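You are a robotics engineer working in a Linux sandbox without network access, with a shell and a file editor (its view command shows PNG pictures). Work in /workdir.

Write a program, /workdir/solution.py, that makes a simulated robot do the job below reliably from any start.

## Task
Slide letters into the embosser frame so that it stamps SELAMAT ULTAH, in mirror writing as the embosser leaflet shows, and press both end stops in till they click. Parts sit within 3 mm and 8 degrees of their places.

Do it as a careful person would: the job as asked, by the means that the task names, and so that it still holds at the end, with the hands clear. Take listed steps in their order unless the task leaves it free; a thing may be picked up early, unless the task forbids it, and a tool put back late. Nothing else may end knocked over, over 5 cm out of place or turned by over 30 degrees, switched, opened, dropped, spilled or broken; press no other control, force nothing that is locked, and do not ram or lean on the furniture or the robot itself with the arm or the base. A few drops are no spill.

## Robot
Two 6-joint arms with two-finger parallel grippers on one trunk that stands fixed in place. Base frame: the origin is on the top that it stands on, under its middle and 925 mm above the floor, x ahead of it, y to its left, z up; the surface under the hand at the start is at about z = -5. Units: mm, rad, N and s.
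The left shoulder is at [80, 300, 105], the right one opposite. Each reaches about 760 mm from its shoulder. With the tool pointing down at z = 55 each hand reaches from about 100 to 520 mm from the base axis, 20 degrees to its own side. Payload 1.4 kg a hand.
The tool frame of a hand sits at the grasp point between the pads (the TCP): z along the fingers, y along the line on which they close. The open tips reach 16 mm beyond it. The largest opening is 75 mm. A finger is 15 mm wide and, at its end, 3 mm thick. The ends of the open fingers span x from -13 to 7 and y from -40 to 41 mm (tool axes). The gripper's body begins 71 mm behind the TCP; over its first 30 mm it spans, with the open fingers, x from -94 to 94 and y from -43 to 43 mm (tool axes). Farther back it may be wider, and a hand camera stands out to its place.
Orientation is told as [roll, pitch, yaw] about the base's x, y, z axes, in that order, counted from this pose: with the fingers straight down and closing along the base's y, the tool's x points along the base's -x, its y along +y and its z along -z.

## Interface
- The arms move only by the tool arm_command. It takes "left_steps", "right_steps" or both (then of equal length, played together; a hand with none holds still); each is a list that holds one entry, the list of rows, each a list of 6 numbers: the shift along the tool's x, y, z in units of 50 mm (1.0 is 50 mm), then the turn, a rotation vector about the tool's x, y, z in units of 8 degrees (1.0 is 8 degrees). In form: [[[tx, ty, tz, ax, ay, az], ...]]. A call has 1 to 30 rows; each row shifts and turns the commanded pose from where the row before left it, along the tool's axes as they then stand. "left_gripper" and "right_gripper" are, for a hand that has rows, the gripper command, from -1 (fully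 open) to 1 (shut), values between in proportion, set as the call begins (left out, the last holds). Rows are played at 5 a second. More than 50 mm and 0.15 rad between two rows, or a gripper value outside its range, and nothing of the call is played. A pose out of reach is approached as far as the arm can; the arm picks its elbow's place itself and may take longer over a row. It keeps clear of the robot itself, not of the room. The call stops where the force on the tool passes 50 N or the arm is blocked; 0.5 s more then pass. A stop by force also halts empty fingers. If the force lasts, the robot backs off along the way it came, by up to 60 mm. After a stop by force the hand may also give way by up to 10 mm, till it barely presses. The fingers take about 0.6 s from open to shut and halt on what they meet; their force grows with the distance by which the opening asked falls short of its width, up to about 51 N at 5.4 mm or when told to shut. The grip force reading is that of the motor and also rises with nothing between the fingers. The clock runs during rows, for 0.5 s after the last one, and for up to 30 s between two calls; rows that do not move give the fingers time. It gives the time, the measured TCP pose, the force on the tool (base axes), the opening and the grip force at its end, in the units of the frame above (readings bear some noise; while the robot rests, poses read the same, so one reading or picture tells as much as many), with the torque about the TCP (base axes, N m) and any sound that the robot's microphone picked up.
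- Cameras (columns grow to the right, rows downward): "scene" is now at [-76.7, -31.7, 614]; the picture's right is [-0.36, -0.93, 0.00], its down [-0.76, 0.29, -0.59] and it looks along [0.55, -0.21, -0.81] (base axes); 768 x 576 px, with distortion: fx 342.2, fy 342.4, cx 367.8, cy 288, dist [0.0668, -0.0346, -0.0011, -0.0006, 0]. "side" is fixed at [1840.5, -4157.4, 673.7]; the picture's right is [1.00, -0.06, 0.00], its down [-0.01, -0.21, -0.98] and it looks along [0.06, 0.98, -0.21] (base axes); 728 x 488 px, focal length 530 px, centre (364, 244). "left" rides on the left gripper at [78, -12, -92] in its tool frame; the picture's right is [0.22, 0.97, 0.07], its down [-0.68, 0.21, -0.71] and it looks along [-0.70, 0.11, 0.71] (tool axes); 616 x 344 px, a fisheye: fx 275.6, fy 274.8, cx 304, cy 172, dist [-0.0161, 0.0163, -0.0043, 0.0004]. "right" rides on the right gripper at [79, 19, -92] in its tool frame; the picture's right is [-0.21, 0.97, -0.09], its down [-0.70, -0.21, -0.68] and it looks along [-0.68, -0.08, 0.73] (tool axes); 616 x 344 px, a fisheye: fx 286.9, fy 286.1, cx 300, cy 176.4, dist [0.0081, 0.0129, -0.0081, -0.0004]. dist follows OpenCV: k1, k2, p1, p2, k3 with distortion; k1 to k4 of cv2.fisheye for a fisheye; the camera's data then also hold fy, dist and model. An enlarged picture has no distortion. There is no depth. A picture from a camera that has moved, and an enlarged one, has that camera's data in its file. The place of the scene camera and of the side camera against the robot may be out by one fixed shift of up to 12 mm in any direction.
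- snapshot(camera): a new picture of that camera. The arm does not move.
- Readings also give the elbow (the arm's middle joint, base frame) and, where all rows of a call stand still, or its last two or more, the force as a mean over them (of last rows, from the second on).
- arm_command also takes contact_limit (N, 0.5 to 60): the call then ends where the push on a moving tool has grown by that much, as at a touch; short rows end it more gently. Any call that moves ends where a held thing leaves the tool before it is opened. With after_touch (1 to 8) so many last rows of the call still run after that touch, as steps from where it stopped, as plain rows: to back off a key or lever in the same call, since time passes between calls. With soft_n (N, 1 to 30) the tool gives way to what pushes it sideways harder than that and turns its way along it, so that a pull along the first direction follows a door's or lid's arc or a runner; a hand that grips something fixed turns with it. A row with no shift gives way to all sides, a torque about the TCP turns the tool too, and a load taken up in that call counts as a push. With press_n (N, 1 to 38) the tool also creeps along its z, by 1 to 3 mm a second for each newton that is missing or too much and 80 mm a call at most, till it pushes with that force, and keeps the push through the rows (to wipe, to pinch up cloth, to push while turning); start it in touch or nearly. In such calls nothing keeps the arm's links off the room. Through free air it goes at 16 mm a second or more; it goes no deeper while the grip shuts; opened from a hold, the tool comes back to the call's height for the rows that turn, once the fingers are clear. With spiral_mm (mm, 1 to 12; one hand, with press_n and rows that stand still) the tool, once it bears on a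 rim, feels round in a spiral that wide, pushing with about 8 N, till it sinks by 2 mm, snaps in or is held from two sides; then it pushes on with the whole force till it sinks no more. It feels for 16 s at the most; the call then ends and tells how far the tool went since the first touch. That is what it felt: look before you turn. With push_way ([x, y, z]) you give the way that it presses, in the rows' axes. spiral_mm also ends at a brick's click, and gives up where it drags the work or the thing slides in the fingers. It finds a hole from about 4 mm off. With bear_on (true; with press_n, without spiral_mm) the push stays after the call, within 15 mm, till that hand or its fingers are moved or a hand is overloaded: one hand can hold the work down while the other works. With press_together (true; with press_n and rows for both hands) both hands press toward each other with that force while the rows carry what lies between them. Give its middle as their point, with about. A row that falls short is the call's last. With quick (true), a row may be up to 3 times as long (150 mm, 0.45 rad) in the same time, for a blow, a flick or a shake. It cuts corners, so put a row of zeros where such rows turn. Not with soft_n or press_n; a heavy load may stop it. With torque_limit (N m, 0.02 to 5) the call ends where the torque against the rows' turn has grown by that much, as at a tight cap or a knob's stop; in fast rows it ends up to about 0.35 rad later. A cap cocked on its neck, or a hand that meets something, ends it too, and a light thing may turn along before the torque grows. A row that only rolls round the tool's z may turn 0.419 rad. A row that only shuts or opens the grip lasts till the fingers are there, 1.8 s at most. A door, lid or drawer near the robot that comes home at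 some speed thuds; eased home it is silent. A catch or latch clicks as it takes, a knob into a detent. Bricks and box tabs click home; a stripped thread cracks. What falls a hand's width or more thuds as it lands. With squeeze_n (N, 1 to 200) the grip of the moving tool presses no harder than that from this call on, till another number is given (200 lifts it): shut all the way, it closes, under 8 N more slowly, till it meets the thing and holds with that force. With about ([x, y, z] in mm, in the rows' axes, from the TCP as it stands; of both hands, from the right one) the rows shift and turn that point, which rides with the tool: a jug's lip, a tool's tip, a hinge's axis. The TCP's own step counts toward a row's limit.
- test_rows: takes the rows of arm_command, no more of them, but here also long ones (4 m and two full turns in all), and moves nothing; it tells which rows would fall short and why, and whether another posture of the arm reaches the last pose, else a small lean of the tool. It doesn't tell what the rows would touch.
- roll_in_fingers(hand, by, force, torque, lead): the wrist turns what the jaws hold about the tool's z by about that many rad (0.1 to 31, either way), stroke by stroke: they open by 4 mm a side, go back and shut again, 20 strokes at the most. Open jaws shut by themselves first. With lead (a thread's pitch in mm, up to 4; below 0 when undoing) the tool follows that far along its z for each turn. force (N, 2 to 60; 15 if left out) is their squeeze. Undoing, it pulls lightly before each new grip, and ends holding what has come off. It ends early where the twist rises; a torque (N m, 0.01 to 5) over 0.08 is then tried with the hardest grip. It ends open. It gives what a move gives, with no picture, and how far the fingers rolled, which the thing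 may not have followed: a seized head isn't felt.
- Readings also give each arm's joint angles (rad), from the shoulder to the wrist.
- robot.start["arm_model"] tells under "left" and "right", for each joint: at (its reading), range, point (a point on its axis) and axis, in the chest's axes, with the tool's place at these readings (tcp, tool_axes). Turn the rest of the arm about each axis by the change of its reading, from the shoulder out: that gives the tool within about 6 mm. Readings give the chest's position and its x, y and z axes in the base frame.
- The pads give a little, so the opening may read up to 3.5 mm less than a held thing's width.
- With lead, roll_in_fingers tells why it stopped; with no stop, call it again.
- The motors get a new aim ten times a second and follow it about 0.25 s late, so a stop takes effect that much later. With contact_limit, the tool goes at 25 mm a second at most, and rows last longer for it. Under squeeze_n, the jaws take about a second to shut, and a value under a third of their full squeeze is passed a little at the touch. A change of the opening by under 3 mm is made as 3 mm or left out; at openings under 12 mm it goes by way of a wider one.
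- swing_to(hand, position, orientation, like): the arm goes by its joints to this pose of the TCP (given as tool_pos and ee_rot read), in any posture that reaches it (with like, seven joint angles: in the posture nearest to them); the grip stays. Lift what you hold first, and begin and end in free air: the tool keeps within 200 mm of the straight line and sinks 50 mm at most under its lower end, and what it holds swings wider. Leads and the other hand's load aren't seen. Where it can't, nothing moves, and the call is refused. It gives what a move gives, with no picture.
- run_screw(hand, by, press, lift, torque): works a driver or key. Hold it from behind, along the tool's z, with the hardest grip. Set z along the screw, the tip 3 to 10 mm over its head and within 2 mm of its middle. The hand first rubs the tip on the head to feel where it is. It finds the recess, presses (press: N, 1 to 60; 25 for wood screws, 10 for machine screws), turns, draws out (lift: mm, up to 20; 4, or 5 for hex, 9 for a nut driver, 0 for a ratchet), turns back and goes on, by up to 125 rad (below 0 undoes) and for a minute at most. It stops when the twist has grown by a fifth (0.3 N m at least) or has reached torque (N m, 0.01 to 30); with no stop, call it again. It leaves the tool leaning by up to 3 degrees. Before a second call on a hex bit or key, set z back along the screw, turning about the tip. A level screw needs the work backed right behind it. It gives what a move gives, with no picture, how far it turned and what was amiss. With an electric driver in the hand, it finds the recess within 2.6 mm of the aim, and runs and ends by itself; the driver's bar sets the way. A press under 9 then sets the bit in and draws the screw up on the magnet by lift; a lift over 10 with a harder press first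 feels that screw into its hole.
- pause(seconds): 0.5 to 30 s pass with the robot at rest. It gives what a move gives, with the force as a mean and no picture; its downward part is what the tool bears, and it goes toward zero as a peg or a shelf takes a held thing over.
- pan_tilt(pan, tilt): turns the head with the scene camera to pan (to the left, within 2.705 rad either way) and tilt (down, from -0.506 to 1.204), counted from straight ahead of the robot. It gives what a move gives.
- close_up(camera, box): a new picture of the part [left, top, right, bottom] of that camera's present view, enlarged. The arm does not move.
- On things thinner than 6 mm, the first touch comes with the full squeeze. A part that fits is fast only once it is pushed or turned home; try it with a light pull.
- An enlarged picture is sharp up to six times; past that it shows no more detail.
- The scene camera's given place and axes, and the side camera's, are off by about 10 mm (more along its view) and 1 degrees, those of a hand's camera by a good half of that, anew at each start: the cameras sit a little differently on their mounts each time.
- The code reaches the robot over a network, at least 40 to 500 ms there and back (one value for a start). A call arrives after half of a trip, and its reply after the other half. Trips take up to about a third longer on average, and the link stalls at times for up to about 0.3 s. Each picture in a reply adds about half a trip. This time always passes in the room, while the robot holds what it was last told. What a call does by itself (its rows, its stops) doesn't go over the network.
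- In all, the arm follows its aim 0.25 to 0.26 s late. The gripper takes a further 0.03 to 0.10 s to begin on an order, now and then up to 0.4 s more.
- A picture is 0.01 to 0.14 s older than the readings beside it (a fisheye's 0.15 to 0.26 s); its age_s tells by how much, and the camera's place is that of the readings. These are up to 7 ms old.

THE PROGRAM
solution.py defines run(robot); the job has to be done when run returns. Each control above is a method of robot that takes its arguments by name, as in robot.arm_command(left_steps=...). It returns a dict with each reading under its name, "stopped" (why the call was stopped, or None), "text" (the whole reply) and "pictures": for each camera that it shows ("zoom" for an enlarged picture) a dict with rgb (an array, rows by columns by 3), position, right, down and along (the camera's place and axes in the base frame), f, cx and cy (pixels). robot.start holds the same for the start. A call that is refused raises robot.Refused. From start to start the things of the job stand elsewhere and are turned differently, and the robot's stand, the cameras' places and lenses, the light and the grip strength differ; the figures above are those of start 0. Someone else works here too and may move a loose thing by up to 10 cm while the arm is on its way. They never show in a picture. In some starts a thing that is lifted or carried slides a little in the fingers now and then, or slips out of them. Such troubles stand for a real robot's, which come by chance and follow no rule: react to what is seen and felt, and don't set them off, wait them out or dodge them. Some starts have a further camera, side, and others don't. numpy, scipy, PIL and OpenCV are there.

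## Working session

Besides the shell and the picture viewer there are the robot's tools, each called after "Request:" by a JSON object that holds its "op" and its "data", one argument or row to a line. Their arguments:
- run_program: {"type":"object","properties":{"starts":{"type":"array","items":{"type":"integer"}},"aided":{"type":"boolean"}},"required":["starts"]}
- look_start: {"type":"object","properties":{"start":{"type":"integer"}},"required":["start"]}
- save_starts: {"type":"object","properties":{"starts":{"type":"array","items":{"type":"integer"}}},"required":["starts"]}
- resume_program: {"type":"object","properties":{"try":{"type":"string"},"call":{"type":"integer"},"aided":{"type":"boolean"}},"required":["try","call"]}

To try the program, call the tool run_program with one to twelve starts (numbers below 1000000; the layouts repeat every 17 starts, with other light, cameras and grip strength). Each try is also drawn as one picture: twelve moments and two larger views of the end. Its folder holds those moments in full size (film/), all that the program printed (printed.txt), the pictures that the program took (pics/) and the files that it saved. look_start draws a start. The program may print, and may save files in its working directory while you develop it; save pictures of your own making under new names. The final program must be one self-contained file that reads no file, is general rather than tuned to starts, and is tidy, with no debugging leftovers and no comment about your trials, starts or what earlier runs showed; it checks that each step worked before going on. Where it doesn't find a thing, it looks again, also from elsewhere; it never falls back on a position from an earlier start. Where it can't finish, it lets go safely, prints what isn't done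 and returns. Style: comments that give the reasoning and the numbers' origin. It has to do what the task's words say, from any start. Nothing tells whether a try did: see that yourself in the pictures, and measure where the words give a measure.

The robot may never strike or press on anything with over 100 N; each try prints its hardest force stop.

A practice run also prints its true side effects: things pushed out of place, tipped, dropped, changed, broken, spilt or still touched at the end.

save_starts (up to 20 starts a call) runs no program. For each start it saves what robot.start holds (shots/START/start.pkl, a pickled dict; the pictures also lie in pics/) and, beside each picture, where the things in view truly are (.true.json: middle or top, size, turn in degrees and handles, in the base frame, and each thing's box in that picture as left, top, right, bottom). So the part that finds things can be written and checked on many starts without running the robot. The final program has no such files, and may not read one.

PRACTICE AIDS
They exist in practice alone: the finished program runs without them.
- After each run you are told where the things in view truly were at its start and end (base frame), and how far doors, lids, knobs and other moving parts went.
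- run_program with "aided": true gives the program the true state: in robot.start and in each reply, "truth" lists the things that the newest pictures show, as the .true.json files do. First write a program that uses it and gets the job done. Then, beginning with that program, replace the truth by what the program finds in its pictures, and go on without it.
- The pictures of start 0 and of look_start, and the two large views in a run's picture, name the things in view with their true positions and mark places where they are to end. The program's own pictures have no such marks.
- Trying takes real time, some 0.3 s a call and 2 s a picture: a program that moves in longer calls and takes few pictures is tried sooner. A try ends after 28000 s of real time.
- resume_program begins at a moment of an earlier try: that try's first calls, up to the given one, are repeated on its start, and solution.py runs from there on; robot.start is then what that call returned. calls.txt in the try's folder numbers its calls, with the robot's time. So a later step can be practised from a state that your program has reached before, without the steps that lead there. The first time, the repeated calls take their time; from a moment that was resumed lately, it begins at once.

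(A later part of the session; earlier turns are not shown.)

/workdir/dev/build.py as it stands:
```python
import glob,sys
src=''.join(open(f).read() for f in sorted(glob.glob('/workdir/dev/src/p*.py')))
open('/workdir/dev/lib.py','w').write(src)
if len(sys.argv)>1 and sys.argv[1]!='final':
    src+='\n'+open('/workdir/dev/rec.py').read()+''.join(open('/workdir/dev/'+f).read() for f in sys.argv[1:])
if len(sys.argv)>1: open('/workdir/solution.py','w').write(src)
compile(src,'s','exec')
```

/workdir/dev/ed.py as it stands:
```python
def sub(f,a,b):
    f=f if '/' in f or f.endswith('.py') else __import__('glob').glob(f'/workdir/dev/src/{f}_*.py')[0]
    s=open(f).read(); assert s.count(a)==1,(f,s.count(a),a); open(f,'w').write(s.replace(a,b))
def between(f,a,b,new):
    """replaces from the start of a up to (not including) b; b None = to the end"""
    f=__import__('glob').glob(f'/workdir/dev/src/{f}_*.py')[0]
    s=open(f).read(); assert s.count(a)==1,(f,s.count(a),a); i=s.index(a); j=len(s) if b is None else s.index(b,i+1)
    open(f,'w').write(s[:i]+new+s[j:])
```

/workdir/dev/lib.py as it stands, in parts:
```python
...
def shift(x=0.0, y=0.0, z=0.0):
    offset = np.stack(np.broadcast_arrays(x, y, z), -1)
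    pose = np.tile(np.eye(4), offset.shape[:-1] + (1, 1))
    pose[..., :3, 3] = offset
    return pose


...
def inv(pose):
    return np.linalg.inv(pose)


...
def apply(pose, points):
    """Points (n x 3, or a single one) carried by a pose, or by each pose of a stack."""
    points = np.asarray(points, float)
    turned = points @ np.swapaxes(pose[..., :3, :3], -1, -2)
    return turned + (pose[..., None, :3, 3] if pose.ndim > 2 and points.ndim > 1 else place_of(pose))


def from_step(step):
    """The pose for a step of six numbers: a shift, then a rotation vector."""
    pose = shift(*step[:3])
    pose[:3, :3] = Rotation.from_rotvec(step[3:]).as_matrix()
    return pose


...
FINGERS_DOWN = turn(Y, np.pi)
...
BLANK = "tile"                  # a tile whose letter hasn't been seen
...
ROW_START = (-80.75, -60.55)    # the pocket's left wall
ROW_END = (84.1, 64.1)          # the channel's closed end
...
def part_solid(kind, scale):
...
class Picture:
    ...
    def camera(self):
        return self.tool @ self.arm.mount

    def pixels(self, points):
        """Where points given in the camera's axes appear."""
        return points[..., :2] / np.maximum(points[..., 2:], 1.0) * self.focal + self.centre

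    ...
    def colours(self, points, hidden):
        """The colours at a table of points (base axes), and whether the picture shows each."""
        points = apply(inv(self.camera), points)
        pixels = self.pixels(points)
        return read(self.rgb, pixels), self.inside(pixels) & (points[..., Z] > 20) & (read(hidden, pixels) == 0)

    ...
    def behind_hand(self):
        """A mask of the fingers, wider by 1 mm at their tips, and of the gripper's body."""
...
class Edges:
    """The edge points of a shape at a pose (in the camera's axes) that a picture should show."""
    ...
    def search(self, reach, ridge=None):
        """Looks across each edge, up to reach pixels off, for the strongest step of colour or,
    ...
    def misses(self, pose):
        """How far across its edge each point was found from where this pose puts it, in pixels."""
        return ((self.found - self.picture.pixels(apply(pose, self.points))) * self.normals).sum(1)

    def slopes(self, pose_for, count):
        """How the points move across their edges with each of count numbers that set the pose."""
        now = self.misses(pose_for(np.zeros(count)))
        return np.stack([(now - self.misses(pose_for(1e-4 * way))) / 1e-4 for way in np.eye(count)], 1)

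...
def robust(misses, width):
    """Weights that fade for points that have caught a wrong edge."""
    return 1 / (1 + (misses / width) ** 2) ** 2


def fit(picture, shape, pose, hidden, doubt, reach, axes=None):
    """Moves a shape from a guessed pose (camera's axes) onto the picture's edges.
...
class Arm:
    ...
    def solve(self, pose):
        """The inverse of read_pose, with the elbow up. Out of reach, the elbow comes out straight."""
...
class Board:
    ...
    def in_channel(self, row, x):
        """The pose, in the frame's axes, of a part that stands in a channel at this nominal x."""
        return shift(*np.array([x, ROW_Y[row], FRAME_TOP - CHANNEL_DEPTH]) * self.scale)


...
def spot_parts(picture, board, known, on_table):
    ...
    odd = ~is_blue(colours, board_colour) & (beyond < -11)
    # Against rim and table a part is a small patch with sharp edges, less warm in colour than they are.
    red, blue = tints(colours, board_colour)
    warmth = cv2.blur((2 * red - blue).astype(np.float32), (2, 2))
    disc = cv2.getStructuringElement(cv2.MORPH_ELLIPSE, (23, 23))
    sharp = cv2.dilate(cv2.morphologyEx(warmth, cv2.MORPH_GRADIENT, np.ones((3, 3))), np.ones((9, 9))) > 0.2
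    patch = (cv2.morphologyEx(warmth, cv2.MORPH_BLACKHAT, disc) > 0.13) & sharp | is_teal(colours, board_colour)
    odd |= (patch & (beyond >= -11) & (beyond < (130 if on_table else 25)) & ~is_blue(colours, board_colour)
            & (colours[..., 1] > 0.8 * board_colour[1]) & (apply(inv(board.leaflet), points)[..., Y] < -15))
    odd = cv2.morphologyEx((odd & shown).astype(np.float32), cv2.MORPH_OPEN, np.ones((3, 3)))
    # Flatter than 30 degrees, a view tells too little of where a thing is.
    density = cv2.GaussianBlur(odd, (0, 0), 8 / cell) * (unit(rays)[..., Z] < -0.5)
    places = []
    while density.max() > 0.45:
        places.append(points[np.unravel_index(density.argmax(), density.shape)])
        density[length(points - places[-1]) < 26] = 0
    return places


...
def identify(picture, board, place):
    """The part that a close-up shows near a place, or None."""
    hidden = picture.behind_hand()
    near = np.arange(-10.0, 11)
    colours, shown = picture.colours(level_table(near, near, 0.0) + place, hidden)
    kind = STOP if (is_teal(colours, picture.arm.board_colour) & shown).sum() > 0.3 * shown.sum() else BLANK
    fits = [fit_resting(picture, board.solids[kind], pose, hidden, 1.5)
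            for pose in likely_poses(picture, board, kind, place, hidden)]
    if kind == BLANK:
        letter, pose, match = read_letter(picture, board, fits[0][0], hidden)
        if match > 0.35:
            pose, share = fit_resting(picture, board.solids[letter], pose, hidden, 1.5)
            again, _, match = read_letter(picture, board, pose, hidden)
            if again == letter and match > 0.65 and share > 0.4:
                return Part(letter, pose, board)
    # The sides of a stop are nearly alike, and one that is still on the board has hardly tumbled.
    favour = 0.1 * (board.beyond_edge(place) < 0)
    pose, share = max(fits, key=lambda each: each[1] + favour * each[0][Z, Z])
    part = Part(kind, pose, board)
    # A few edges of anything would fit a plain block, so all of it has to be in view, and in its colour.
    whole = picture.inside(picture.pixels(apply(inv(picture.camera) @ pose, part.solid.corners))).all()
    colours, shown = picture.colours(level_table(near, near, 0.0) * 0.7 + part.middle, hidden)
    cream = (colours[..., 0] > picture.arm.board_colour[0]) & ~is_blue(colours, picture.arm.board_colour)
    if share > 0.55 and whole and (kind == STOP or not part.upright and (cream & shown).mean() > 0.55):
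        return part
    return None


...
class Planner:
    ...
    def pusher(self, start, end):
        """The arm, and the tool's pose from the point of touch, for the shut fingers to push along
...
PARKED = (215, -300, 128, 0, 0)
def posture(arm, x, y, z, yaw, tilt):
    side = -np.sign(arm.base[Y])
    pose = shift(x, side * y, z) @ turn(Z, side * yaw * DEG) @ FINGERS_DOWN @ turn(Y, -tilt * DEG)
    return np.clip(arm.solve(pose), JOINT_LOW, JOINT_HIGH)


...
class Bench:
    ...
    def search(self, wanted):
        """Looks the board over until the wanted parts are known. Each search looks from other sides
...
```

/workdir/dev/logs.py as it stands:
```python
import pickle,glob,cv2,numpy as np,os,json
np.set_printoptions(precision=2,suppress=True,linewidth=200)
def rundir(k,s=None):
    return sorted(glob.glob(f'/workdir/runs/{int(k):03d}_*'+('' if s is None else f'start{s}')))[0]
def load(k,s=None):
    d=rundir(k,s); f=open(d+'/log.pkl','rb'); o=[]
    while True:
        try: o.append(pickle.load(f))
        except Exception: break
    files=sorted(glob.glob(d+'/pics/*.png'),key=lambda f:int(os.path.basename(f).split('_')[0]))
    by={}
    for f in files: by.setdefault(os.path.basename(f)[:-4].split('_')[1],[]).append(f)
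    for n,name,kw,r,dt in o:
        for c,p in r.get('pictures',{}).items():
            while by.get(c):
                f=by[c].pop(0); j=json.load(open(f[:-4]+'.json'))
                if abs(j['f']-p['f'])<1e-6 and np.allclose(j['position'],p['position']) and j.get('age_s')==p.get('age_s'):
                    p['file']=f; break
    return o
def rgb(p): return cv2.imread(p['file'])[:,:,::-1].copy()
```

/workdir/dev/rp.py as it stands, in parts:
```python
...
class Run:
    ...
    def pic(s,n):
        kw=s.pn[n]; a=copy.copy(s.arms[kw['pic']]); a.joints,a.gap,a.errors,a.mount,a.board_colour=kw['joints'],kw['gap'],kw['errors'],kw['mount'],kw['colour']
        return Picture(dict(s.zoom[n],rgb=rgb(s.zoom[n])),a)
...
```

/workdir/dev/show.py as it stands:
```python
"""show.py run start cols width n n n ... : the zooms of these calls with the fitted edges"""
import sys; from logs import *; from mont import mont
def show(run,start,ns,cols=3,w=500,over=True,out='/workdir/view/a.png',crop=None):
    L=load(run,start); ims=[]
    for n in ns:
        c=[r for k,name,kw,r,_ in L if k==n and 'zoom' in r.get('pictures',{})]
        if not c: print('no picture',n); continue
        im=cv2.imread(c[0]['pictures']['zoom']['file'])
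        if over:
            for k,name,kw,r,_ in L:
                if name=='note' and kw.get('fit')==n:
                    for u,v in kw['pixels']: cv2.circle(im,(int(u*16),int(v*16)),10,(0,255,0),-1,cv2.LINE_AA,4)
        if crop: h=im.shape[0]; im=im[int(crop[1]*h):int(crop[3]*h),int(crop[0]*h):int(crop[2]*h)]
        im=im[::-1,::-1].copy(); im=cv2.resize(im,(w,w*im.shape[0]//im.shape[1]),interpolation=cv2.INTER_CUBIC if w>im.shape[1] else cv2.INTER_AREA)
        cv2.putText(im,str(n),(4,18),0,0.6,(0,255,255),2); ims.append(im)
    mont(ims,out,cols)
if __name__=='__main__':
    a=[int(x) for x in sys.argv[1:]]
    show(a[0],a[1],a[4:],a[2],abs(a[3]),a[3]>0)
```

```bash
cd /workdir/dev; python - <<'E'
from ed import *
sub('p5','match > 0.65','match > 0.68')
sub('p5','''            & (colours[..., 1] > 0.8 * board_colour[1]) & (apply(inv(board.leaflet), points)[..., Y] < -15))
''','''            & (colours[..., 1] > 0.8 * board_colour[1]) & (apply(inv(board.leaflet), points)[..., Y] < -15)
            & (points[..., X] > picture.arm.base[X] + 50))      # ahead of the arms' base plates
''')
E
python build.py hooks.py x_ins.py; python - <<'E'
from rp import *
for st in 0,13,23:
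    R=Run(11,st); B=R.board; arms=[R.pic(max(n for n,k in R.pn.items() if k['pic']==a)).arm for a in('right','left')]
    for a in arms: a.joints=posture(a,*PARKED)
    PL=Planner(B,arms,[])
    for row in 0,1:
      for aa in arms:
        PL.arms=[aa]
        try:
            a,T=PL.pusher(*(B.frame@B.in_channel(row,x)@shift(z=10) for x in(ROW_START[row],ROW_END[row]-20)))
            print(st,row,a.name,Rotation.from_matrix((T@inv(FINGERS_DOWN))[:3,:3]).as_euler('XYZ',True))
        except Trouble as e: print(st,row,aa.name,e)
E
```

```text
0 0 right [ -0.  -4. 180.]
0 0 left [  8. -16. 120.]
0 1 right [ -0.  -4. 180.]
0 1 left [ -0. -16.  90.]
13 0 right no arm reaches along the channel
13 0 left [ -0. -12.  90.]
13 1 right no arm reaches along the channel
13 1 left [ -0. -12.  90.]
23 0 right [  8.  -4. 180.]
23 0 left [ 16. -12. 120.]
23 1 right [ -0.  -4. 180.]
23 1 left [ -0. -16.  90.]
```

Request:
{"op": "run_program", "data": {
  "starts": [0,13,23],
  "aided": true
}}

```text
start 0: the program ran to its end; ended at 364 s after 238 calls; force stops 0; side effects: em u3 is still touched; picture: runs/012_start0/film.png
truly, at the start (base frame, mm): letter s tile middle [365.0, 113.0, 21.0], turned 98.0 degrees; letter e tile middle [179.0, -221.0, 21.0], turned -156.0 degrees; letter l tile middle [494.0, -303.0, 21.0], turned 20.0 degrees; letter a tile middle [323.0, 10.0, 21.0], turned -114.0 degrees; letter m tile middle [471.0, -45.0, 21.0], turned -31.0 degrees; letter a tile middle [205.0, -123.0, 21.0], turned 63.0 degrees; letter t tile middle [223.0, -277.0, 21.0], turned 178.0 degrees; letter u tile middle [273.0, 197.0, 21.0], turned -159.0 degrees; letter a tile middle [408.0, -390.0, 21.0], turned -45.0 degrees; letter l tile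 middle [483.0, -101.0, 21.0], turned -147.0 degrees; letter t tile middle [438.0, -140.0, 21.0], turned 156.0 degrees; letter h tile middle [437.0, -89.0, 21.0], turned 112.0 degrees; end stop middle [464.0, 71.0, 19.0], turned 126.0 degrees; end stop middle [382.0, 5.0, 19.0], turned 100.0 degrees; letter f tile middle [326.0, -348.0, 21.0], turned -89.0 degrees; embosser board middle [334.0, -122.0, 7.0], turned -89.0 degrees
truly, at the end (base frame, mm): letter s tile middle [326.0, -203.0, 35.0], turned 91.0 degrees; letter e tile middle [327.0, -181.0, 35.0], turned -89.0 degrees; letter l tile middle [327.0, -160.0, 35.0], turned -89.0 degrees; letter a tile middle [323.0, 10.0, 21.0], turned -114.0 degrees; letter m tile middle [471.0, -45.0, 21.0], turned -31.0 degrees; letter a tile middle [205.0, -123.0, 21.0], turned 63.0 degrees; letter t tile middle [223.0, -277.0, 21.0], turned 178.0 degrees; letter u tile middle [273.0, 197.0, 21.0], turned -159.0 degrees; letter a tile middle [407.0, -391.0, 46.0], turned -44.0 degrees; letter l tile middle [483.0, -101.0, 21.0], turned -147.0 degrees; letter t tile middle [438.0, -140.0, 21.0], turned 156.0 degrees; letter h tile middle [437.0, -89.0, 21.0], turned 112.0 degrees; end stop middle [464.0, 71.0, 19.0], turned 126.0 degrees; end stop middle [381.0, 5.0, 19.0], turned 100.0 degrees; letter f tile middle [326.0, -348.0, 21.0], turned -89.0 degrees; letter k tile middle [321.0, 103.0, 21.0], turned -89.0 degrees
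Trouble("the fingers hold 26.5 mm, not the A's 20.4")

start 13: the program ran to its end; ended at 1108 s after 631 calls; force stops 0; side effects: none; picture: runs/012_start13/film.png
truly, at the start (base frame, mm): letter s tile middle [441.0, -61.0, 17.0], turned 75.0 degrees; letter e tile middle [495.0, -122.0, 17.0], turned -170.0 degrees; letter l tile middle [498.0, 344.0, 17.0], turned -121.0 degrees; letter a tile middle [486.0, -161.0, 17.0], turned 131.0 degrees; letter m tile middle [264.0, -187.0, 17.0], turned 107.0 degrees; letter a tile middle [440.0, 56.0, 17.0], turned -174.0 degrees; letter t tile middle [519.0, 190.0, 17.0], turned 166.0 degrees; letter u tile middle [272.0, 181.0, 17.0], turned -50.0 degrees; letter a tile middle [345.0, -68.0, 17.0], turned 73.0 degrees; letter l tile middle [505.0, -45.0, 17.0], turned 11.0 degrees; letter t tile middle [255.0, 43.0, 17.0], turned 80.0 degrees; letter h tile middle [325.0, 327.0, 17.0], turned 114.0 degrees; end stop middle [423.0, -180.0, 15.0], turned 15.0 degrees; end stop middle [511.0, 133.0, 15.0], turned 47.0 degrees; letter k tile middle [391.0, 255.0, 17.0], turned -95.0 degrees; letter f tile middle [360.0, -129.0, 17.0], turned -95.0 degrees
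truly, at the end (base frame, mm): letter s tile middle [372.0, -6.0, 27.0], turned 85.0 degrees; letter e tile middle [373.0, 12.0, 27.0], turned -95.0 degrees; letter l tile middle [375.0, 31.0, 27.0], turned -94.0 degrees; letter a tile middle [379.0, 86.0, 27.0], turned -94.0 degrees; letter m tile middle [378.0, 67.0, 27.0], turned -94.0 degrees; letter a tile middle [337.0, 70.0, 29.0], turned -95.0 degrees; letter t tile middle [336.0, 52.0, 29.0], turned -95.0 degrees; letter u tile middle [332.0, 15.0, 27.0], turned -94.0 degrees; letter a tile middle [377.0, 49.0, 27.0], turned -94.0 degrees; letter l tile middle [333.0, 34.0, 27.0], turned -95.0 degrees; letter t tile middle [381.0, 104.0, 27.0], turned -94.0 degrees; letter h tile middle [337.0, 89.0, 27.0], turned 85.0 degrees; end stop middle [336.0, 109.0, 28.0], turned 85.0 degrees; end stop middle [382.0, 125.0, 25.0], turned -95.0 degrees; letter k tile middle [391.0, 255.0, 17.0], turned -94.0 degrees; letter f tile middle [360.0, -130.0, 17.0], turned -94.0 degrees

start 23: the program ran to its end; ended at 171 s after 138 calls; force stops 0; side effects: em s1 is still touched; picture: runs/012_start23/film.png
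truly, at the start (base frame, mm): letter s tile middle [298.0, -449.0, 17.0], turned 52.0 degrees; letter e tile middle [246.0, 51.0, 17.0], turned -172.0 degrees; letter l tile middle [384.0, -285.0, 17.0], turned -52.0 degrees; letter a tile middle [487.0, -315.0, 17.0], turned 163.0 degrees; letter m tile middle [515.0, -50.0, 17.0], turned 23.0 degrees; letter a tile middle [431.0, -215.0, 17.0], turned -19.0 degrees; letter t tile middle [261.0, -367.0, 17.0], turned 16.0 degrees; letter u tile middle [414.0, -42.0, 17.0], turned 10.0 degrees; letter a tile middle [216.0, -377.0, 17.0], turned 38.0 degrees; letter l tile middle [282.0, 142.0, 17.0], turned 82.0 degrees; letter t tile middle [430.0, -148.0, 17.0], turned -33.0 degrees; letter h tile middle [414.0, -107.0, 17.0], turned -33.0 degrees; end stop middle [505.0, 29.0, 15.0], turned 21.0 degrees; end stop middle [443.0, 130.0, 15.0], turned 25.0 degrees; letter f tile middle [351.0, -328.0, 17.0], turned -91.0 degrees; embosser frame middle [335.0, -115.0, 16.0], turned -91.0 degrees
truly, at the end (base frame, mm): letter s tile middle [357.0, -154.0, 86.0], turned -91.0 degrees; letter e tile middle [360.0, -19.0, 51.0], turned -93.0 degrees; letter l tile middle [384.0, -285.0, 17.0], turned -52.0 degrees; letter a tile middle [487.0, -315.0, 17.0], turned 163.0 degrees; letter m tile middle [515.0, -50.0, 17.0], turned 23.0 degrees; letter t tile middle [261.0, -367.0, 17.0], turned 16.0 degrees; letter u tile middle [414.0, -42.0, 17.0], turned 10.0 degrees; letter l tile middle [282.0, 142.0, 17.0], turned 82.0 degrees; letter t tile middle [430.0, -148.0, 17.0], turned -33.0 degrees; letter h tile middle [414.0, -107.0, 17.0], turned -33.0 degrees; end stop middle [505.0, 29.0, 15.0], turned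 21.0 degrees; end stop middle [443.0, 130.0, 15.0], turned 25.0 degrees; embosser frame middle [337.0, -88.0, 52.0], turned -92.0 degrees; embosser board middle [366.0, -116.0, 4.0], turned -91.0 degrees; letter k tile middle [360.0, 97.0, 17.0], turned -91.0 degrees; display cake board middle [238.0, -113.0, -185.0], turned -91.0 degrees
Trouble('the right hand stays 22 mm off its aim')
```

```bash
cd /workdir; for s in 0 23; do echo == $s; grep -v identify runs/012_start$s/dev.txt | cut -c1-200 | grep -v '^  ' | tail -n +4 | sed 's/slip \[[^]]*\]//; s/  */ /g'; done | cut -c1-150
```

```text
== 0
[82] pick S left [343.2 115.2 27.7] tilt 0 cost 0.0 to [248.7 52.9 5.4]
[86] gap 20.7
[96] pick S right [248.2 51.8 31.9] tilt 13 cost 0.1 to frame
[100] gap 19.5
[102] high 0.86 1.0 frame [-0.2 -0.1 -0.4] rel [-2.3 2.5 29.6 9.5 6.6 0.2] F [-0.7, -0.2, 0.6]
[105] low 0.92 0.99 frame [ 0.2 0.2 -0.2] rel [-2.6 2.2 12.8 9. 8.8 1.1] F [1.9, 2.0, 1.2]
[107] down 0.73 1.0 frame [ 0.1 -0.4 -0.8] rel [-4. 3. 7.9 9.3 12.3 1.4] F [-2.6, -0.8, 2.9]
[109] in 0.89 1.0 frame [ 0.1 -2.2 -1.1] rel [ 2.2 -0. 0.2 -0.2 -0.3 -0.2] F [-0.5, -0.3, 7.4]
[111] relax 0.88 1.0 frame [ 0.1 -2.2 -1.1] rel [ 2.1 -0. 0.2 -0.3 -0.3 -0.1] F [-0.6, -0.6, 1.7]
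[114] placed 0.83 1.0 [ 2.8 -0.6 0. -1. 1.4 0.4]
[114] pusher right [ -0. -4. 180.]
[117] placed 0.4 1.0 [ 0.8 -0.4 -0.6 -0.6 0.1 0.2]
[120] lag [-0.5 -1. -3. -0.5 -0.1 -0.2] [1.8, 2.5, 0.8]
[121] lag [ 0.2 -0.8 -2. -0.2 -0.2 -0.1] [0.9, 2.8, 0.5]
[122] lag [ 1.3 -0.8 -1.6 0.1 -0. -0.2] [2.0, 3.1, 0.3]
[123] lag [ 0.6 0.1 -0.7 -0.1 0.1 -0.2] [1.2, 1.5, 0.0]
[124] lag [ 0.2 -0.2 -0.7 0.1 -0.2 -0.4] [1.4, 1.9, 0.2]
[125] lag [ 1. -1.7 -0.4 0. -0. -0.3] [2.7, 2.7, 1.5]
[126] end [ 3.2 -2.8 -0.4 -0.4 -0.6 -0.3] [-1.8, 1.1, -0.1]
[128] placed 0.95 0.88 [ 2.2 -0.5 -0.5 -0.7 0.6 0.1]
[144] pick E right [ 160.5 -220.6 27.4] tilt 0 cost 0.0 to [248.7 52.9 5.4]
[148] gap 20.7
[156] pick E right [247.1 54. 32.5] tilt 12 cost 0.0 to frame
[161] gap 19.5
[163] high 0.79 0.99 frame [ 0.3 0.3 -0.5] rel [-2.6 0.1 28.5 8.4 7.1 0.7] F [-0.8, -0.8, 0.3]
[166] low 0.8 1.0 frame [ 1.7 0.8 -0.5] rel [-3.3 1.2 14.5 8.8 9.1 0.9] F [0.0, -0.4, -1.1]
[168] down 0.79 1.0 frame [ 1.7 0.8 -0.5] rel [-4.2 3.2 7.8 9. 9.2 0.8] F [-1.1, -0.7, 3.3]
[170] in 0.77 1.0 frame [ 1. -2.1 -1.5] rel [ 2.5 -0.3 0.5 -0.7 0.2 -0.5] F [0.4, 1.0, 6.6]
[172] relax 0.77 1.0 frame [ 0.8 -1.7 -1.3] rel [ 2.6 -0.3 0.6 -0.8 0.1 -0.5] F [0.2, 0.5, 1.7]
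[175] placed 0.84 1.0 [ 2.1 -0.4 0.1 -1. 1.5 -0.2]
[175] pusher right [ -0. -4. 180.]
[178] placed 0.79 1.0 [ 2.4 0.1 -0.9 -0. -0.4 -0.6]
[180] lag [-0.6 0.1 -1.7 -0.2 -0.1 -0.2] [1.9, 5.0, 0.0]
[181] lag [-0.1 -0.3 -0.3 -0.2 -0.1 -0.3] [0.9, 3.2, 0.4]
[182] lag [ 0.4 -0.2 -0.6 -0.1 -0.2 -0.4] [1.7, 3.1, 0.3]
[183] lag [ 0. -0.9 -0.7 -0.2 -0.1 -0.1] [-1.1, 0.5, -0.1]
[184] lag [ 0.1 -0.9 0.4 -0. -0.2 -0. ] [-0.5, 0.9, -0.2]
[185] end [ 1.9 -2.8 -0.8 -0.4 -0.6 0. ] [0.6, 3.9, 0.6]
[187] placed 0.88 0.85 [ 1.6 0.5 -1. 0.1 -0.5 -0. ]
[190] pick L right [ 478.1 -300.3 28.7] tilt 0 cost 0.0 to [248.7 52.9 5.4]
[193] gap 20.7
[201] pick L right [245.6 54. 32.6] tilt 12 cost 0.0 to frame
[204] gap 19.5
[206] high 0.84 0.99 frame [ 0.9 -1.1 -0.4] rel [-1.7 3.8 28.7 8.1 7.1 0.1] F [-0.8, -1.1, 0.4]
[210] low 0.89 1.0 frame [ 1. -0.6 -1. ] rel [-1.6 1.2 14.5 9.1 8.4 1.3] F [-0.4, 0.4, 0.8]
[212] down 0.94 1.0 frame [ 1.4 -1. -0.5] rel [-3.2 2.3 7.3 8.7 9.1 0.8] F [0.1, 0.6, 3.7]
[214] in 0.79 1.0 frame [ 0.2 -2.7 -1.9] rel [ 1.3 -0.2 0. -0. 0.9 0.2] F [-0.6, -0.5, 5.5]
[216] relax 0.79 1.0 frame [-0.1 -2.3 -1.2] rel [ 1.3 -0.2 0. 0. 0.9 0.2] F [0.9, -0.2, 2.2]
[219] placed 0.82 1.0 [ 2.1 -0.6 -0.1 -0.9 -0.2 0. ]
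[219] pusher right [ -0. -4. 180.]
[222] placed 0.84 1.0 [ 2.2 -0.2 -0.8 -0.2 -0.2 -0.2]
[224] lag [-1.9 -1.6 -1.4 -0.3 0.1 -0.3] [1.8, 2.3, 0.0]
[225] lag [-0.3 -1.6 -1.3 -0.1 -0.4 -0.4] [3.1, 4.4, 0.7]
[226] lag [-1.3 -1.1 -0.8 -0.2 -0.2 -0.1] [1.6, 3.3, 0.4]
[227] lag [ 0.2 0.3 0.2 0. -0.1 -0.2] [1.9, 2.8, 0.0]
[228] end [ 2.8 -1.9 -0.5 -0.4 -0.6 -0.2] [0.4, 2.6, 0.4]
[230] placed 0.89 0.91 [ 1.6 0.8 -1. 0.4 -0.3 -0. ]
[233] pick A right [ 389.1 -387.7 29.3] tilt 0 cost 0.1 to [248.7 52.9 5.4]
[238] TROUBLE the fingers hold 26.5 mm, not the A's 20.4
[238] Traceback (most recent call last):
<run_path>.Trouble: the fingers hold 26.5 mm, not the A's 20.4

== 23
[74] pick S right [ 292.3 -446. 31. ] tilt 12 cost 0.0 to frame
[78] gap 18.2
[81] high 0.82 1.0 frame [-1.8 -0.4 0.4] rel [ 3.9 2.3 25.8 8.8 8.2 -0.1] F [-1.8, -0.8, -0.1]
[83] low 0.82 1.0 frame [-2.8 -0.4 0.7] rel [-0.7 1.8 13.3 8.5 8.6 0.8] F [0.2, 0.0, 0.7]
[85] down 0.73 1.0 frame [-2.9 -0.3 0.8] rel [-2. 1.8 7.1 8.3 12.5 0.8] F [0.7, -1.3, 3.4]
[87] in 0.67 0.96 frame [-1.4 -1.3 -0.3] rel [ 2.1 -0.3 0.7 -0.2 3. -0.3] F [-0.2, -0.5, 4.6]
[89] relax 0.68 0.97 frame [-1.5 -1.1 0.2] rel [ 1.4 -0.2 0.3 -0.3 3.5 0.1] F [0.2, 1.3, 2.4]
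[92] placed 0.73 0.99 [ 2.6 -0.6 0.5 -0.6 0.3 0.1]
[92] pusher right [ 8. -4. 180.]
[95] placed 0.74 0.99 [ 1.7 -0. -0.7 0.2 0.8 0.2]
[97] lag [-0. 0.5 -2.7 -0.4 0.1 0.1] [2.3, 3.5, 0.6]
[98] lag [-0.4 1.1 -1.1 -0.2 -0.2 -0. ] [2.3, 3.1, 0.7]
[99] lag [ 0.1 1.4 -1.3 -0. -0.2 0.1] [2.7, 2.7, -0.3]
[100] lag [-0.7 0.5 -0.7 0. -0.1 0.2] [2.5, 3.7, 0.0]
[101] lag [-0.6 -0.6 -0.2 0. -0. 0.1] [2.4, 2.0, 0.3]
[102] lag [-0.7 -0.2 0. -0.2 0.1 0.1] [1.3, 1.7, -0.2]
[103] end [ 1.5 -0.8 -0.6 -0.2 -0.2 -0.1] [1.1, 2.9, 1.2]
[105] placed 0.83 1.0 [-1. 0.5 -0.8 -0.1 1.4 0.4]
[108] pick E right [239.5 53.5 29.8] tilt 12 cost 0.0 to frame
[114] gap 18.2
[116] high 0.78 0.96 frame [-1.8 -1.5 0.7] rel [ 2.8 3.5 28.4 8.6 6. 0.4] F [-0.4, -1.4, 0.6]
[118] low 0.83 1.0 frame [-1.5 -0.8 0.3] rel [-1.4 2.1 13.9 8.8 8.2 0.6] F [1.1, 1.9, 1.0]
[120] down 0.7 1.0 frame [-1.6 -1.3 0.6] rel [-2.5 3.5 7. 8.5 12. 0.8] F [-2.4, -0.6, 3.2]
[122] in 0.75 0.99 frame [-0.4 -1.6 -0.5] rel [ 2.4 -0.3 0.7 -0.5 2.9 0.2] F [1.1, -0.2, 3.7]
[124] relax 0.71 0.99 frame [-0.6 -1.4 -0. ] rel [ 2.4 -0.3 0.7 -0.4 3. 0.2] F [-0.4, 0.5, 0.7]
[127] placed 0.38 0.31 [-1.6 -0.5 1.4 0.2 -0. -0.4]
[127] pusher right [ 8. -4. 180.]
[130] placed 0.25 0.21 [-2. 0.3 0.7 0.9 -0.5 0.3]
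[138] TROUBLE the right hand stays 22 mm off its aim
[138] Traceback (most recent call last):
<run_path>.Trouble: the right hand stays 22 mm off its aim
```

```bash
cd /workdir; grep -v identify runs/012_start13/dev.txt | grep -v '^  ' | tail -n +4 | grep -v -e lag -e high -e ' low ' -e relax -e pusher -e ' gap' | sed 's/frame \[[^]]*\]//; s/  */ /g' | cut -c1-190 | awk '/pick stop/{p=1} p||/ in /' | head -90; cd dev; python show.py 12 23 4 -400 120 124 127 130
```

```text
[94] in 0.94 0.99 slip [ 0.8 0.2 -0.3 -0.2 0.3 0.3] rel [ 2. 0.2 5.4 0.4 -0.2 0.2] F [-1.1, -0.9, 4.4]
[144] in 0.9 0.99 slip [ 0.7 0.1 -0.3 0.1 -0.3 -0.1] rel [ 1.3 -0.1 -0.1 0.1 -0.3 -0.1] F [-1.4, 0.4, 4.5]
[189] in 0.97 1.0 slip [ 0.3 0.2 -0.2 -0.3 0. 0.1] rel [ 0.8 -0.4 0.3 -0.6 0.1 0.3] F [0.3, 0.2, 4.8]
[235] in 0.91 1.0 slip [ 1. 0.5 -0.6 0. -0.4 -0.3] rel [ 1.8 -0.1 -0.1 -0.1 -0.8 -0.1] F [0.2, -1.3, 6.2]
[279] in 0.9 0.99 slip [-0. 0.2 0. 0. 0.1 -0.2] rel [-1.4 -0.4 0.5 0.2 -0.4 -0.1] F [-0.4, 0.1, 4.2]
[326] in 0.89 1.0 slip [ 0.1 0.2 -0. 0.1 -0.2 -0.1] rel [ 1.4 -0.4 0.4 0.1 -0.4 -0.3] F [-0.8, -0.3, 5.9]
[374] in 0.97 0.98 slip [ 0.9 0.5 -0.5 0. -0.3 -0.3] rel [ 1.6 0.3 0. -0. -0.3 -0.4] F [1.4, -0.6, 6.5]
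[390] pick stop left [500.1 134.1 29.8] tilt 20 cost 0.7 to frame
[402] down 0.91 0.88 slip [-0.6 -0. 0.3 -0.2 0.2 0.1] rel [1. 2.5 4.7 8.8 9.4 0.8] F [-0.5, 1.4, 1.0]
[404] in 0.97 0.99 slip [-0.8 -0.1 0.9 -0.1 -1. 0.1] rel [ 1.9 0.2 0.6 -0. -1.4 0.1] F [-0.2, 0.0, 4.3]
[405] ['time: 714.5', "left joints allow a turn about the tool's z of: [0.873, -3.316]"] ['stopped', 'text', 'time', "left joints allow a turn about the tool's z of", 'chest position', 'ches
[406] press 6 0.97 0.99 slip [-0.8 -0.1 1. -0.1 -1.1 0.1] rel [ 1.8 0.2 0.6 -0.1 -1.5 0.1] F [0.8, 0.2, 7.3]
[407] ['time: 717.6', "left joints allow a turn about the tool's z of: [0.873, -3.316]"] ['stopped', 'text', 'time', "left joints allow a turn about the tool's z of", 'chest position', 'ches
[408] press 12 0.97 1.0 slip [-0.8 -0.1 1.1 -0.1 -1.6 0.1] rel [ 1.8 0.1 0.6 -0.1 -1.9 0. ] F [-1.2, -0.3, 11.7]
[409] ['time: 721.0', "left joints allow a turn about the tool's z of: [0.873, -3.316]"] ['stopped', 'text', 'time', "left joints allow a turn about the tool's z of", 'chest position', 'ches
[410] press 20 0.97 0.42 slip [-0.8 -0.1 1.3 -0.1 -2.1 0.2] rel [ 1.4 -1.7 -4.4 -1.8 -1.8 -0.2] F [-1.0, 0.0, 20.2]
[411] ['time: 725.3', "left joints allow a turn about the tool's z of: [0.873, -3.316]", 'heard: snap'] ['stopped', 'text', 'time', "left joints allow a turn about the tool's z of", 'chest p
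[412] press 28 1.0 0.34 slip [-0.3 -0. 1.7 -0.2 -3.3 0.1] rel [ 3.6 -5.4 -11.8 -1.8 -3.1 -0.4] F [0.3, -1.0, 27.0]
[413] ['time: 729.9', "left joints allow a turn about the tool's z of: [0.698, -3.491]"] ['stopped', 'text', 'time', "left joints allow a turn about the tool's z of", 'chest position', 'ches
[414] press 36 1.0 0.33 slip [-0.3 -0. 1.8 -0.2 -3.2 0.2] rel [ -0.8 -4.4 -10.6 -2.5 -3. -0.2] F [-0.5, 0.8, 36.6]
[419] placed 1.0 1.0 [ 1.3 0.2 -1.2 -0. 0.8 -0.6]
[422] pick U left [262.3 186.4 30.6] tilt 12 cost 0.0 to frame
[431] down 0.98 1.0 slip [ 0.8 0.4 -0.5 -0.1 -0.3 -0. ] rel [-0.7 3.8 4.8 9. 8.6 0.6] F [0.6, -0.7, 1.9]
[433] in 1.0 0.99 slip [ 0.5 0.4 -0.4 -0.1 0. -0. ] rel [ 1.4 0.4 -0.4 -0.2 -0.5 -0. ] F [-0.7, 0.0, 6.5]
[438] placed 0.91 0.97 [ 3.3 0. -0.1 -0. 0.2 0.1]
[441] placed 0.91 1.0 [ 0.4 0.3 -0.2 -0.1 0. -0. ]
[447] end [ 1.6 -1.4 0.7 -0. -0.1 0. ] [-0.1, 2.0, 0.2]
[449] placed 0.47 0.88 [ 0.1 -0.5 3.7 4. 0.2 -0.6]
[452] pick L right [494.4 -40.8 27.9] tilt 21 cost 0.3 to [299.2 -74.9 5. ]
[466] pick L left [297.5 -75.7 30.7] tilt 12 cost 0.0 to frame
[476] down 1.0 0.93 slip [ 0.6 0.3 -0.5 -0.6 0.1 0.2] rel [-2.7 2.7 6.6 8.4 9.3 1.3] F [0.6, 0.0, 3.6]
[478] in 0.97 0.94 slip [ 0.3 0.3 -0.3 -0.4 0.7 0.1] rel [ 3.5 -0.1 0.1 -0.7 0. 0.2] F [-0.5, -0.6, 5.2]
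[483] placed 0.85 0.94 [ 1.7 -0.4 0.1 -0.6 1.3 0.3]
[486] placed 0.93 1.0 [-0.5 0.1 -0.4 -0.1 -0.3 -0.1]
[491] end [ 1.7 0.2 -1.6 -0.1 -0.4 -0.2] [-2.2, 4.1, -0.4]
[493] placed 0.86 0.86 [1.7 1.3 1.3 4.4 0.7 0.5]
[496] pick T left [507.6 193.6 26.4] tilt 14 cost 0.6 to [299.2 -74.9 5. ]
[509] pick T right [297.8 -73.3 30.6] tilt 16 cost 0.1 to frame
[523] down 0.78 1.0 slip [-0.2 -0.1 0. 0. 2.5 0. ] rel [-4.6 3.8 7.8 9.2 12. 1. ] F [-0.1, 0.4, 1.6]
[525] in 1.0 0.99 slip [-0.2 -0. -0. 0. 0.1 0. ] rel [ 4.9 -2.6 5.4 -0.4 -0.7 -0.1] F [0.3, -0.5, 8.4]
[530] placed 0.36 0.98 [ 1.1 0.6 -0.5 -1.2 0.1 -0.1]
[534] placed 0.52 0.96 [-1.8 0.8 1. -0.3 -1. 0.3]
[539] end [-2.5 -1.4 -1. -0.3 0.3 -0. ] [-2.4, 3.9, -1.1]
[541] placed 0.36 0.94 [ 0.1 0.4 0.4 -0.5 -0.8 -0.4]
[544] pick A right [429.3 60.9 30.9] tilt 20 cost 0.4 to frame
[554] down 0.82 0.96 slip [-0.9 -0. -0.4 -0.1 1.7 -0.1] rel [-4.4 3. 6.5 8.8 10.8 0.8] F [-0.6, -1.0, 0.6]
[556] in 0.94 0.97 slip [-0.7 -0.1 -0.3 -0.1 0.2 -0. ] rel [ 3.1 -5.2 5.2 -0.6 -0.4 0.1] F [-0.1, -0.3, 9.4]
[561] placed 0.34 0.9 [-2.6 -1. -1.5 -0.3 0.1 -1.2]
[564] placed 0.51 0.97 [-1.9 0.8 1. -2.4 -0.8 -0.2]
[568] end [-1. -2.1 -0.7 -0.4 0.1 -0.2] [-2.9, 3.2, 0.4]
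[570] placed 0.25 0.97 [-0.3 0. 0.7 -0.2 -0.3 0.8]
[573] pick H left [314.8 332. 30.4] tilt 12 cost 0.0 to frame
[584] down 0.92 0.92 slip [ 1.3 0.4 -0.7 -0.2 -0.9 -0.2] rel [0.2 3.7 5. 9. 8. 0.3] F [0.9, -0.5, 2.1]
[586] in 0.9 0.94 slip [-0. 0.2 0.1 -0.2 -0.3 0.1] rel [ 3.3 0.4 0.2 -0.7 -1.4 -0. ] F [-1.2, -0.5, 5.2]
[591] placed 0.86 1.0 [-0. 0.3 -0.3 -0.4 -0.8 -0.1]
[594] placed 0.9 1.0 [-0.7 0.6 -0.2 0.2 -0.2 0.1]
[597] end [ 0.9 0. -0.3 -0. -0.4 0.1] [-1.4, 2.1, 0.0]
[599] placed 0.9 1.0 [-0.1 0.5 -0.2 0.2 -0.4 -0.2]
[603] pick stop right [ 412.9 -176.3 29.7] tilt 15 cost 0.1 to frame
[613] down 1.0 1.0 slip [ 1.6 -0.1 1. 0. 1.4 0. ] rel [-2. 3.3 6.3 9.2 10.6 0.7] F [-0.4, -0.5, 0.8]
[615] in 0.97 0.96 slip [ 0.8 0. 0.4 -0. -0.4 0. ] rel [ 1.3 -4.2 3.6 -0.4 -0.2 -0. ] F [-2.5, -2.7, 3.7]
[616] ['time: 1076.3', "right joints allow a turn about the tool's z of: [2.618, -1.396]"] ['stopped', 'text', 'time', "right joints allow a turn about the tool's z of", 'chest position', 'c
[617] press 6 0.97 0.95 slip [ 0.9 0. 0.5 -0. -0.5 -0. ] rel [ 1.4 -4.1 3.7 -0.5 -0.2 -0.1] F [-1.8, -1.4, 6.6]
[618] ['time: 1079.8', "right joints allow a turn about the tool's z of: [2.618, -1.396]"] ['stopped', 'text', 'time', "right joints allow a turn about the tool's z of", 'chest position', 'c
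[619] press 12 0.94 0.38 slip [ 0.7 0. 0.4 -0. -0.5 -0. ] rel [-0.1 -6. -2.6 -0.8 -0.3 -0.1] F [0.3, 1.0, 14.6]
[620] ['time: 1084.0', "right joints allow a turn about the tool's z of: [2.618, -1.396]"] ['stopped', 'text', 'time', "right joints allow a turn about the tool's z of", 'chest position', 'c
[621] press 20 0.97 0.39 slip [-0.2 -0.1 -0.2 -0.1 -0.6 -0.1] rel [-1.7 -7.7 1.5 -1. -0.4 -0.3] F [-0.9, 0.7, 20.6]
[622] ['time: 1089.1', "right joints allow a turn about the tool's z of: [2.618, -1.396]"] ['stopped', 'text', 'time', "right joints allow a turn about the tool's z of", 'chest position', 'c
[623] press 28 0.97 0.59 slip [-1. -0.1 -0.8 -0.3 -1.6 -0.1] rel [ 3. -9.5 -12.6 -1.6 -1.6 -0.9] F [-0.4, -1.5, 25.8]
[624] ['time: 1095.1', "right joints allow a turn about the tool's z of: [2.618, -1.396]"] ['stopped', 'text', 'time', "right joints allow a turn about the tool's z of", 'chest position', 'c
[625] press 36 0.97 0.38 slip [ 0.9 -0.1 0.5 -0.3 -2.7 -0.2] rel [ 4.4 -9.8 -11.9 -1.7 -2.9 -0.5] F [-2.1, -2.9, 35.4]
[630] placed 0.48 0.95 [ 0.1 -1.4 -1.1 -0.3 -0.2 -0.2]
```

View /workdir/view/a.png

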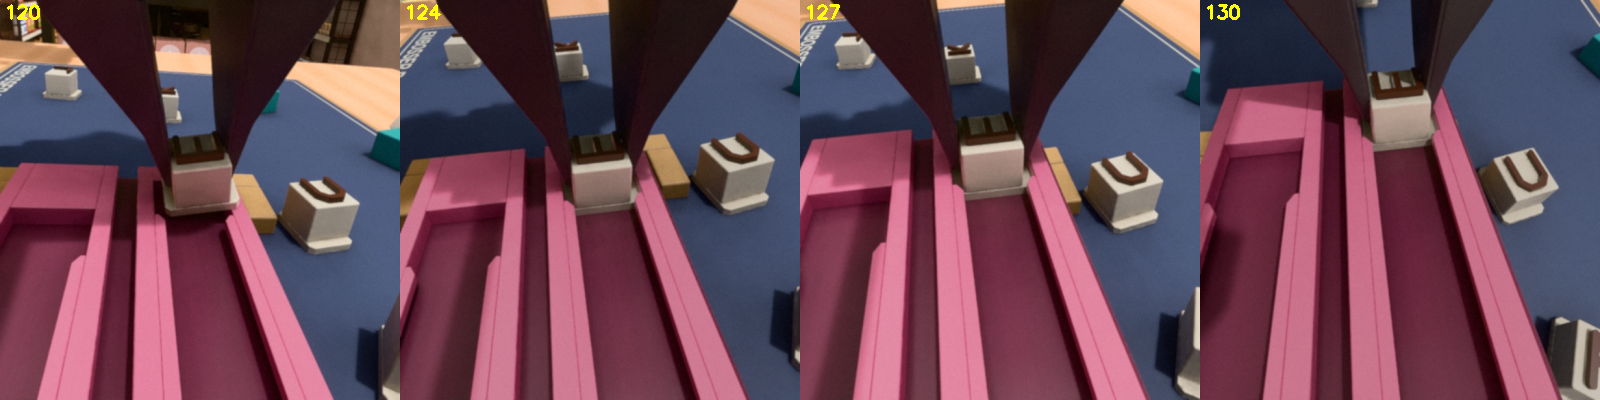

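```bash
cd /workdir/dev; python - <<'E'
from logs import *
for st,(a,b) in (23,(122,131)),(0,(230,238)):
  for n,name,kw,r,dt in load(12,st):
    if name=='arm_command' and a<=n<=b: print(st,n,r['time'],{k:v for k,v in kw.items() if 'steps' not in k},len(kw['right_steps'][0]),r['right_finger_gap'],r['right_grasp_force'],r['right_tool_pos'],r['right_ft_force'],[l for l in r['text'].split('\n') if not l.startswith(('left','right','chest','head','time'))])
for st in 0,13,23:
  print(st,[(round((1-v)*37.5,1),r[k[:-8]+'_finger_gap']) for n,name,kw,r,dt in load(12,st) if name=='arm_command' for k,v in kw.items() if 'gripper' in k][:16])
E
python show.py 12 0 4 400 233 107 109 128
```

```text
23 123 150.1 {} 2 18.2 60.2 [356.5, -42.6, 43.7] [-0.4, 0.5, 0.7] []
23 125 155.8 {'right_gripper': 0.2738321557136332} 1 20.4 0.0 [356.9, -42.5, 43.8] [-0.5, 0.9, -1.6] []
23 126 157.2 {} 4 20.4 0.1 [356.5, -42.6, 63.9] [1.8, 0.7, -3.1] []
23 128 159.6 {} 8 20.7 0.0 [354.6, -13.6, 65.9] [-0.8, -1.3, -2.9] []
23 129 161.1 {'right_gripper': 1.0} 1 18.5 57.2 [354.3, -13.4, 64.7] [-1.1, -1.0, -0.1] []
23 131 162.4 {} 3 18.5 57.6 [353.0, -10.8, 63.8] [2.7, 2.8, 11.5] []
0 231 353.9 {} 25 0.0 35.1 [409.9, -397.1, 50.7] [-1.3, 0.0, -0.2] []
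0 232 355.1 {'right_gripper': 0.16224498113046437} 1 30.8 0.0 [410.0, -397.0, 50.6] [-2.5, 0.9, -0.3] []
0 234 358.4 {} 2 30.8 0.0 [407.1, -399.1, 53.3] [2.2, -0.8, -0.3] []
0 235 359.8 {} 3 30.8 0.1 [407.5, -398.0, 31.1] [0.1, -0.3, 1.4] []
0 236 361.0 {} 2 30.8 0.1 [407.8, -397.8, 29.4] [-3.2, 1.5, -0.8] []
0 237 362.1 {'right_gripper': 1.0} 1 26.5 50.8 [408.7, -397.8, 29.5] [-1.7, 1.2, -0.1] []
0 238 363.7 {} 4 26.5 51.2 [407.1, -397.7, 55.2] [-0.7, -0.1, -1.5] []
0 [(32.5, 32.4), (0.0, 20.7), (32.5, 32.8), (31.4, 31.6), (0.0, 19.5), (28.4, 28.5), (0.0, 0.0), (32.5, 32.0), (0.0, 20.7), (32.5, 32.8), (0.0, 19.5), (28.4, 23.8), (0.0, 0.0), (32.5, 32.0), (0.0, 20.7), (32.5, 32.8)]
13 [(28.4, 28.2), (0.0, 16.2), (25.4, 25.2), (0.0, 0.0), (29.4, 29.2), (0.0, 17.5), (29.4, 29.5), (28.4, 28.0), (0.0, 16.5), (25.4, 19.5), (0.0, 0.0), (28.4, 28.0), (0.0, 16.5), (28.4, 28.5), (0.0, 16.5), (25.4, 25.5)]
23 [(30.2, 30.2), (0.0, 18.2), (27.2, 21.6), (0.0, 0.0), (30.2, 30.0), (0.0, 18.2), (27.2, 20.4), (0.0, 18.5)]
```

View /workdir/view/a.png

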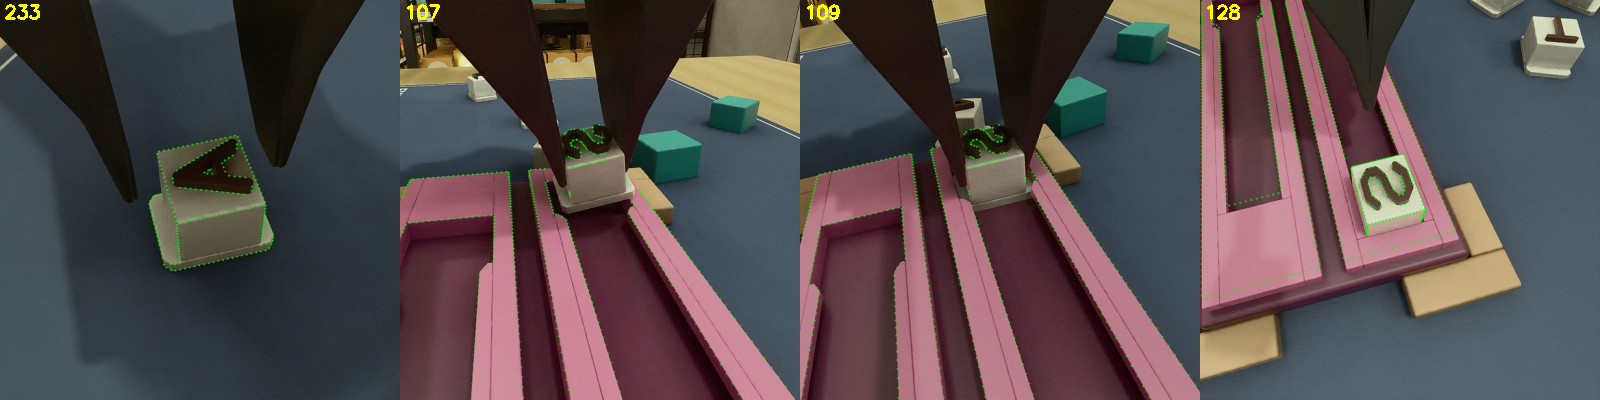

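```bash
cd /workdir/dev
cat > t_shape.py <<'E'
from rp import *; from scipy.spatial import cKDTree
import re
def solid(kind,scale,v):
    keep={k:copy.copy(getattr(lib,k)) for k in('TILE_BODY','TILE_FOOT','FOOT_CHAMFER','LETTER_SIZE','STROKE_RADIUS','LETTER_TOP','STOP_BODY')}
    lib.TILE_BODY=keep['TILE_BODY']+v[:3]; lib.TILE_FOOT=keep['TILE_FOOT']+v[3:6]; lib.FOOT_CHAMFER+=v[6]; lib.LETTER_SIZE=keep['LETTER_SIZE']+v[7:9]; lib.STROKE_RADIUS+=v[9]; lib.LETTER_TOP+=v[10]; lib.STOP_BODY=keep['STOP_BODY']+v[11:14]
    s=lib.part_solid(kind,scale)
    for k,x in keep.items(): setattr(lib,k,x)
    return s
for run,st in (12,0),(12,13),(12,23):
    R=Run(run,st); B=R.board; D={}
    H=np.eye(14)*0.1; g=np.zeros(14); dz=[]
    for k in R.ids:
        if not k['kind'] or k['kind']==BLANK: continue
        p=R.pic(k['fit']); S=B.solids[k['kind']]
        if k['kind'] not in D: D[k['kind']]=[(solid(k['kind'],B.scale,1e-5*e).points-S.points)/1e-5 for e in np.eye(14)]
        pose,sh=fit(p,S,inv(p.camera)@k['pose'],p.behind_hand(),[3,3,3,.006,.006,.1],1.)
        dz.append((p.camera@pose)[2,3]-B.top)
        pm=p.focal/pose[2,3]; e=Edges(p,S,pose,p.behind_hand()).search(0.8*pm); idx=cKDTree(S.points).query(e.points)[1]
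        m=e.misses(pose)/pm; Jp=e.slopes(lambda c:pose@from_step(c),6)/pm
        Js=np.stack([((p.pixels(apply(pose,e.points+1e-3*d[idx]))-e.pixels)*e.normals).sum(1)/1e-3/pm for d in D[k['kind']]],1)
        w=e.weights*robust(m,0.5)/0.3**2
        pr=np.diag([0,0,1/1.**2,1/.006**2,1/.006**2,0]); r0=np.array([0,0,-dz[-1],0,0,0])
        A=Jp.T@(Jp*w[:,None])+pr; C=Js.T@(Jp*w[:,None]); Ai=np.linalg.inv(A)
        H+=Js.T@(Js*w[:,None])-C@Ai@C.T; g+=Js.T@(w*m)-C@Ai@(Jp.T@(w*m)+pr@r0)
    print(st,len(dz),'dz',round(np.mean(dz),2),round(np.std(dz),2),np.linalg.solve(H,g))
print('sd',np.sqrt(np.diag(np.linalg.inv(H))))
E
python t_shape.py
```

```text
0 37 dz 0.35 1.56 [ 0.06  0.08 -0.02  0.14  0.21  0.01  0.05  0.    0.04 -0.06  0.2  -0.22 -0.3  -0.21]
13 46 dz 0.32 1.41 [ 0.06  0.03 -0.07  0.09  0.19 -0.01  0.06 -0.05 -0.02 -0.08  0.11 -0.26 -0.13 -0.53]
23 17 dz -0.39 2.15 [-0.07 -0.02 -0.14  0.06  0.09  0.03  0.06 -0.12 -0.06 -0.06 -0.07 -0.02 -0.32 -0.09]
sd [0.04 0.04 0.05 0.06 0.05 0.05 0.05 0.05 0.05 0.02 0.07 0.16 0.12 0.1 ]
```

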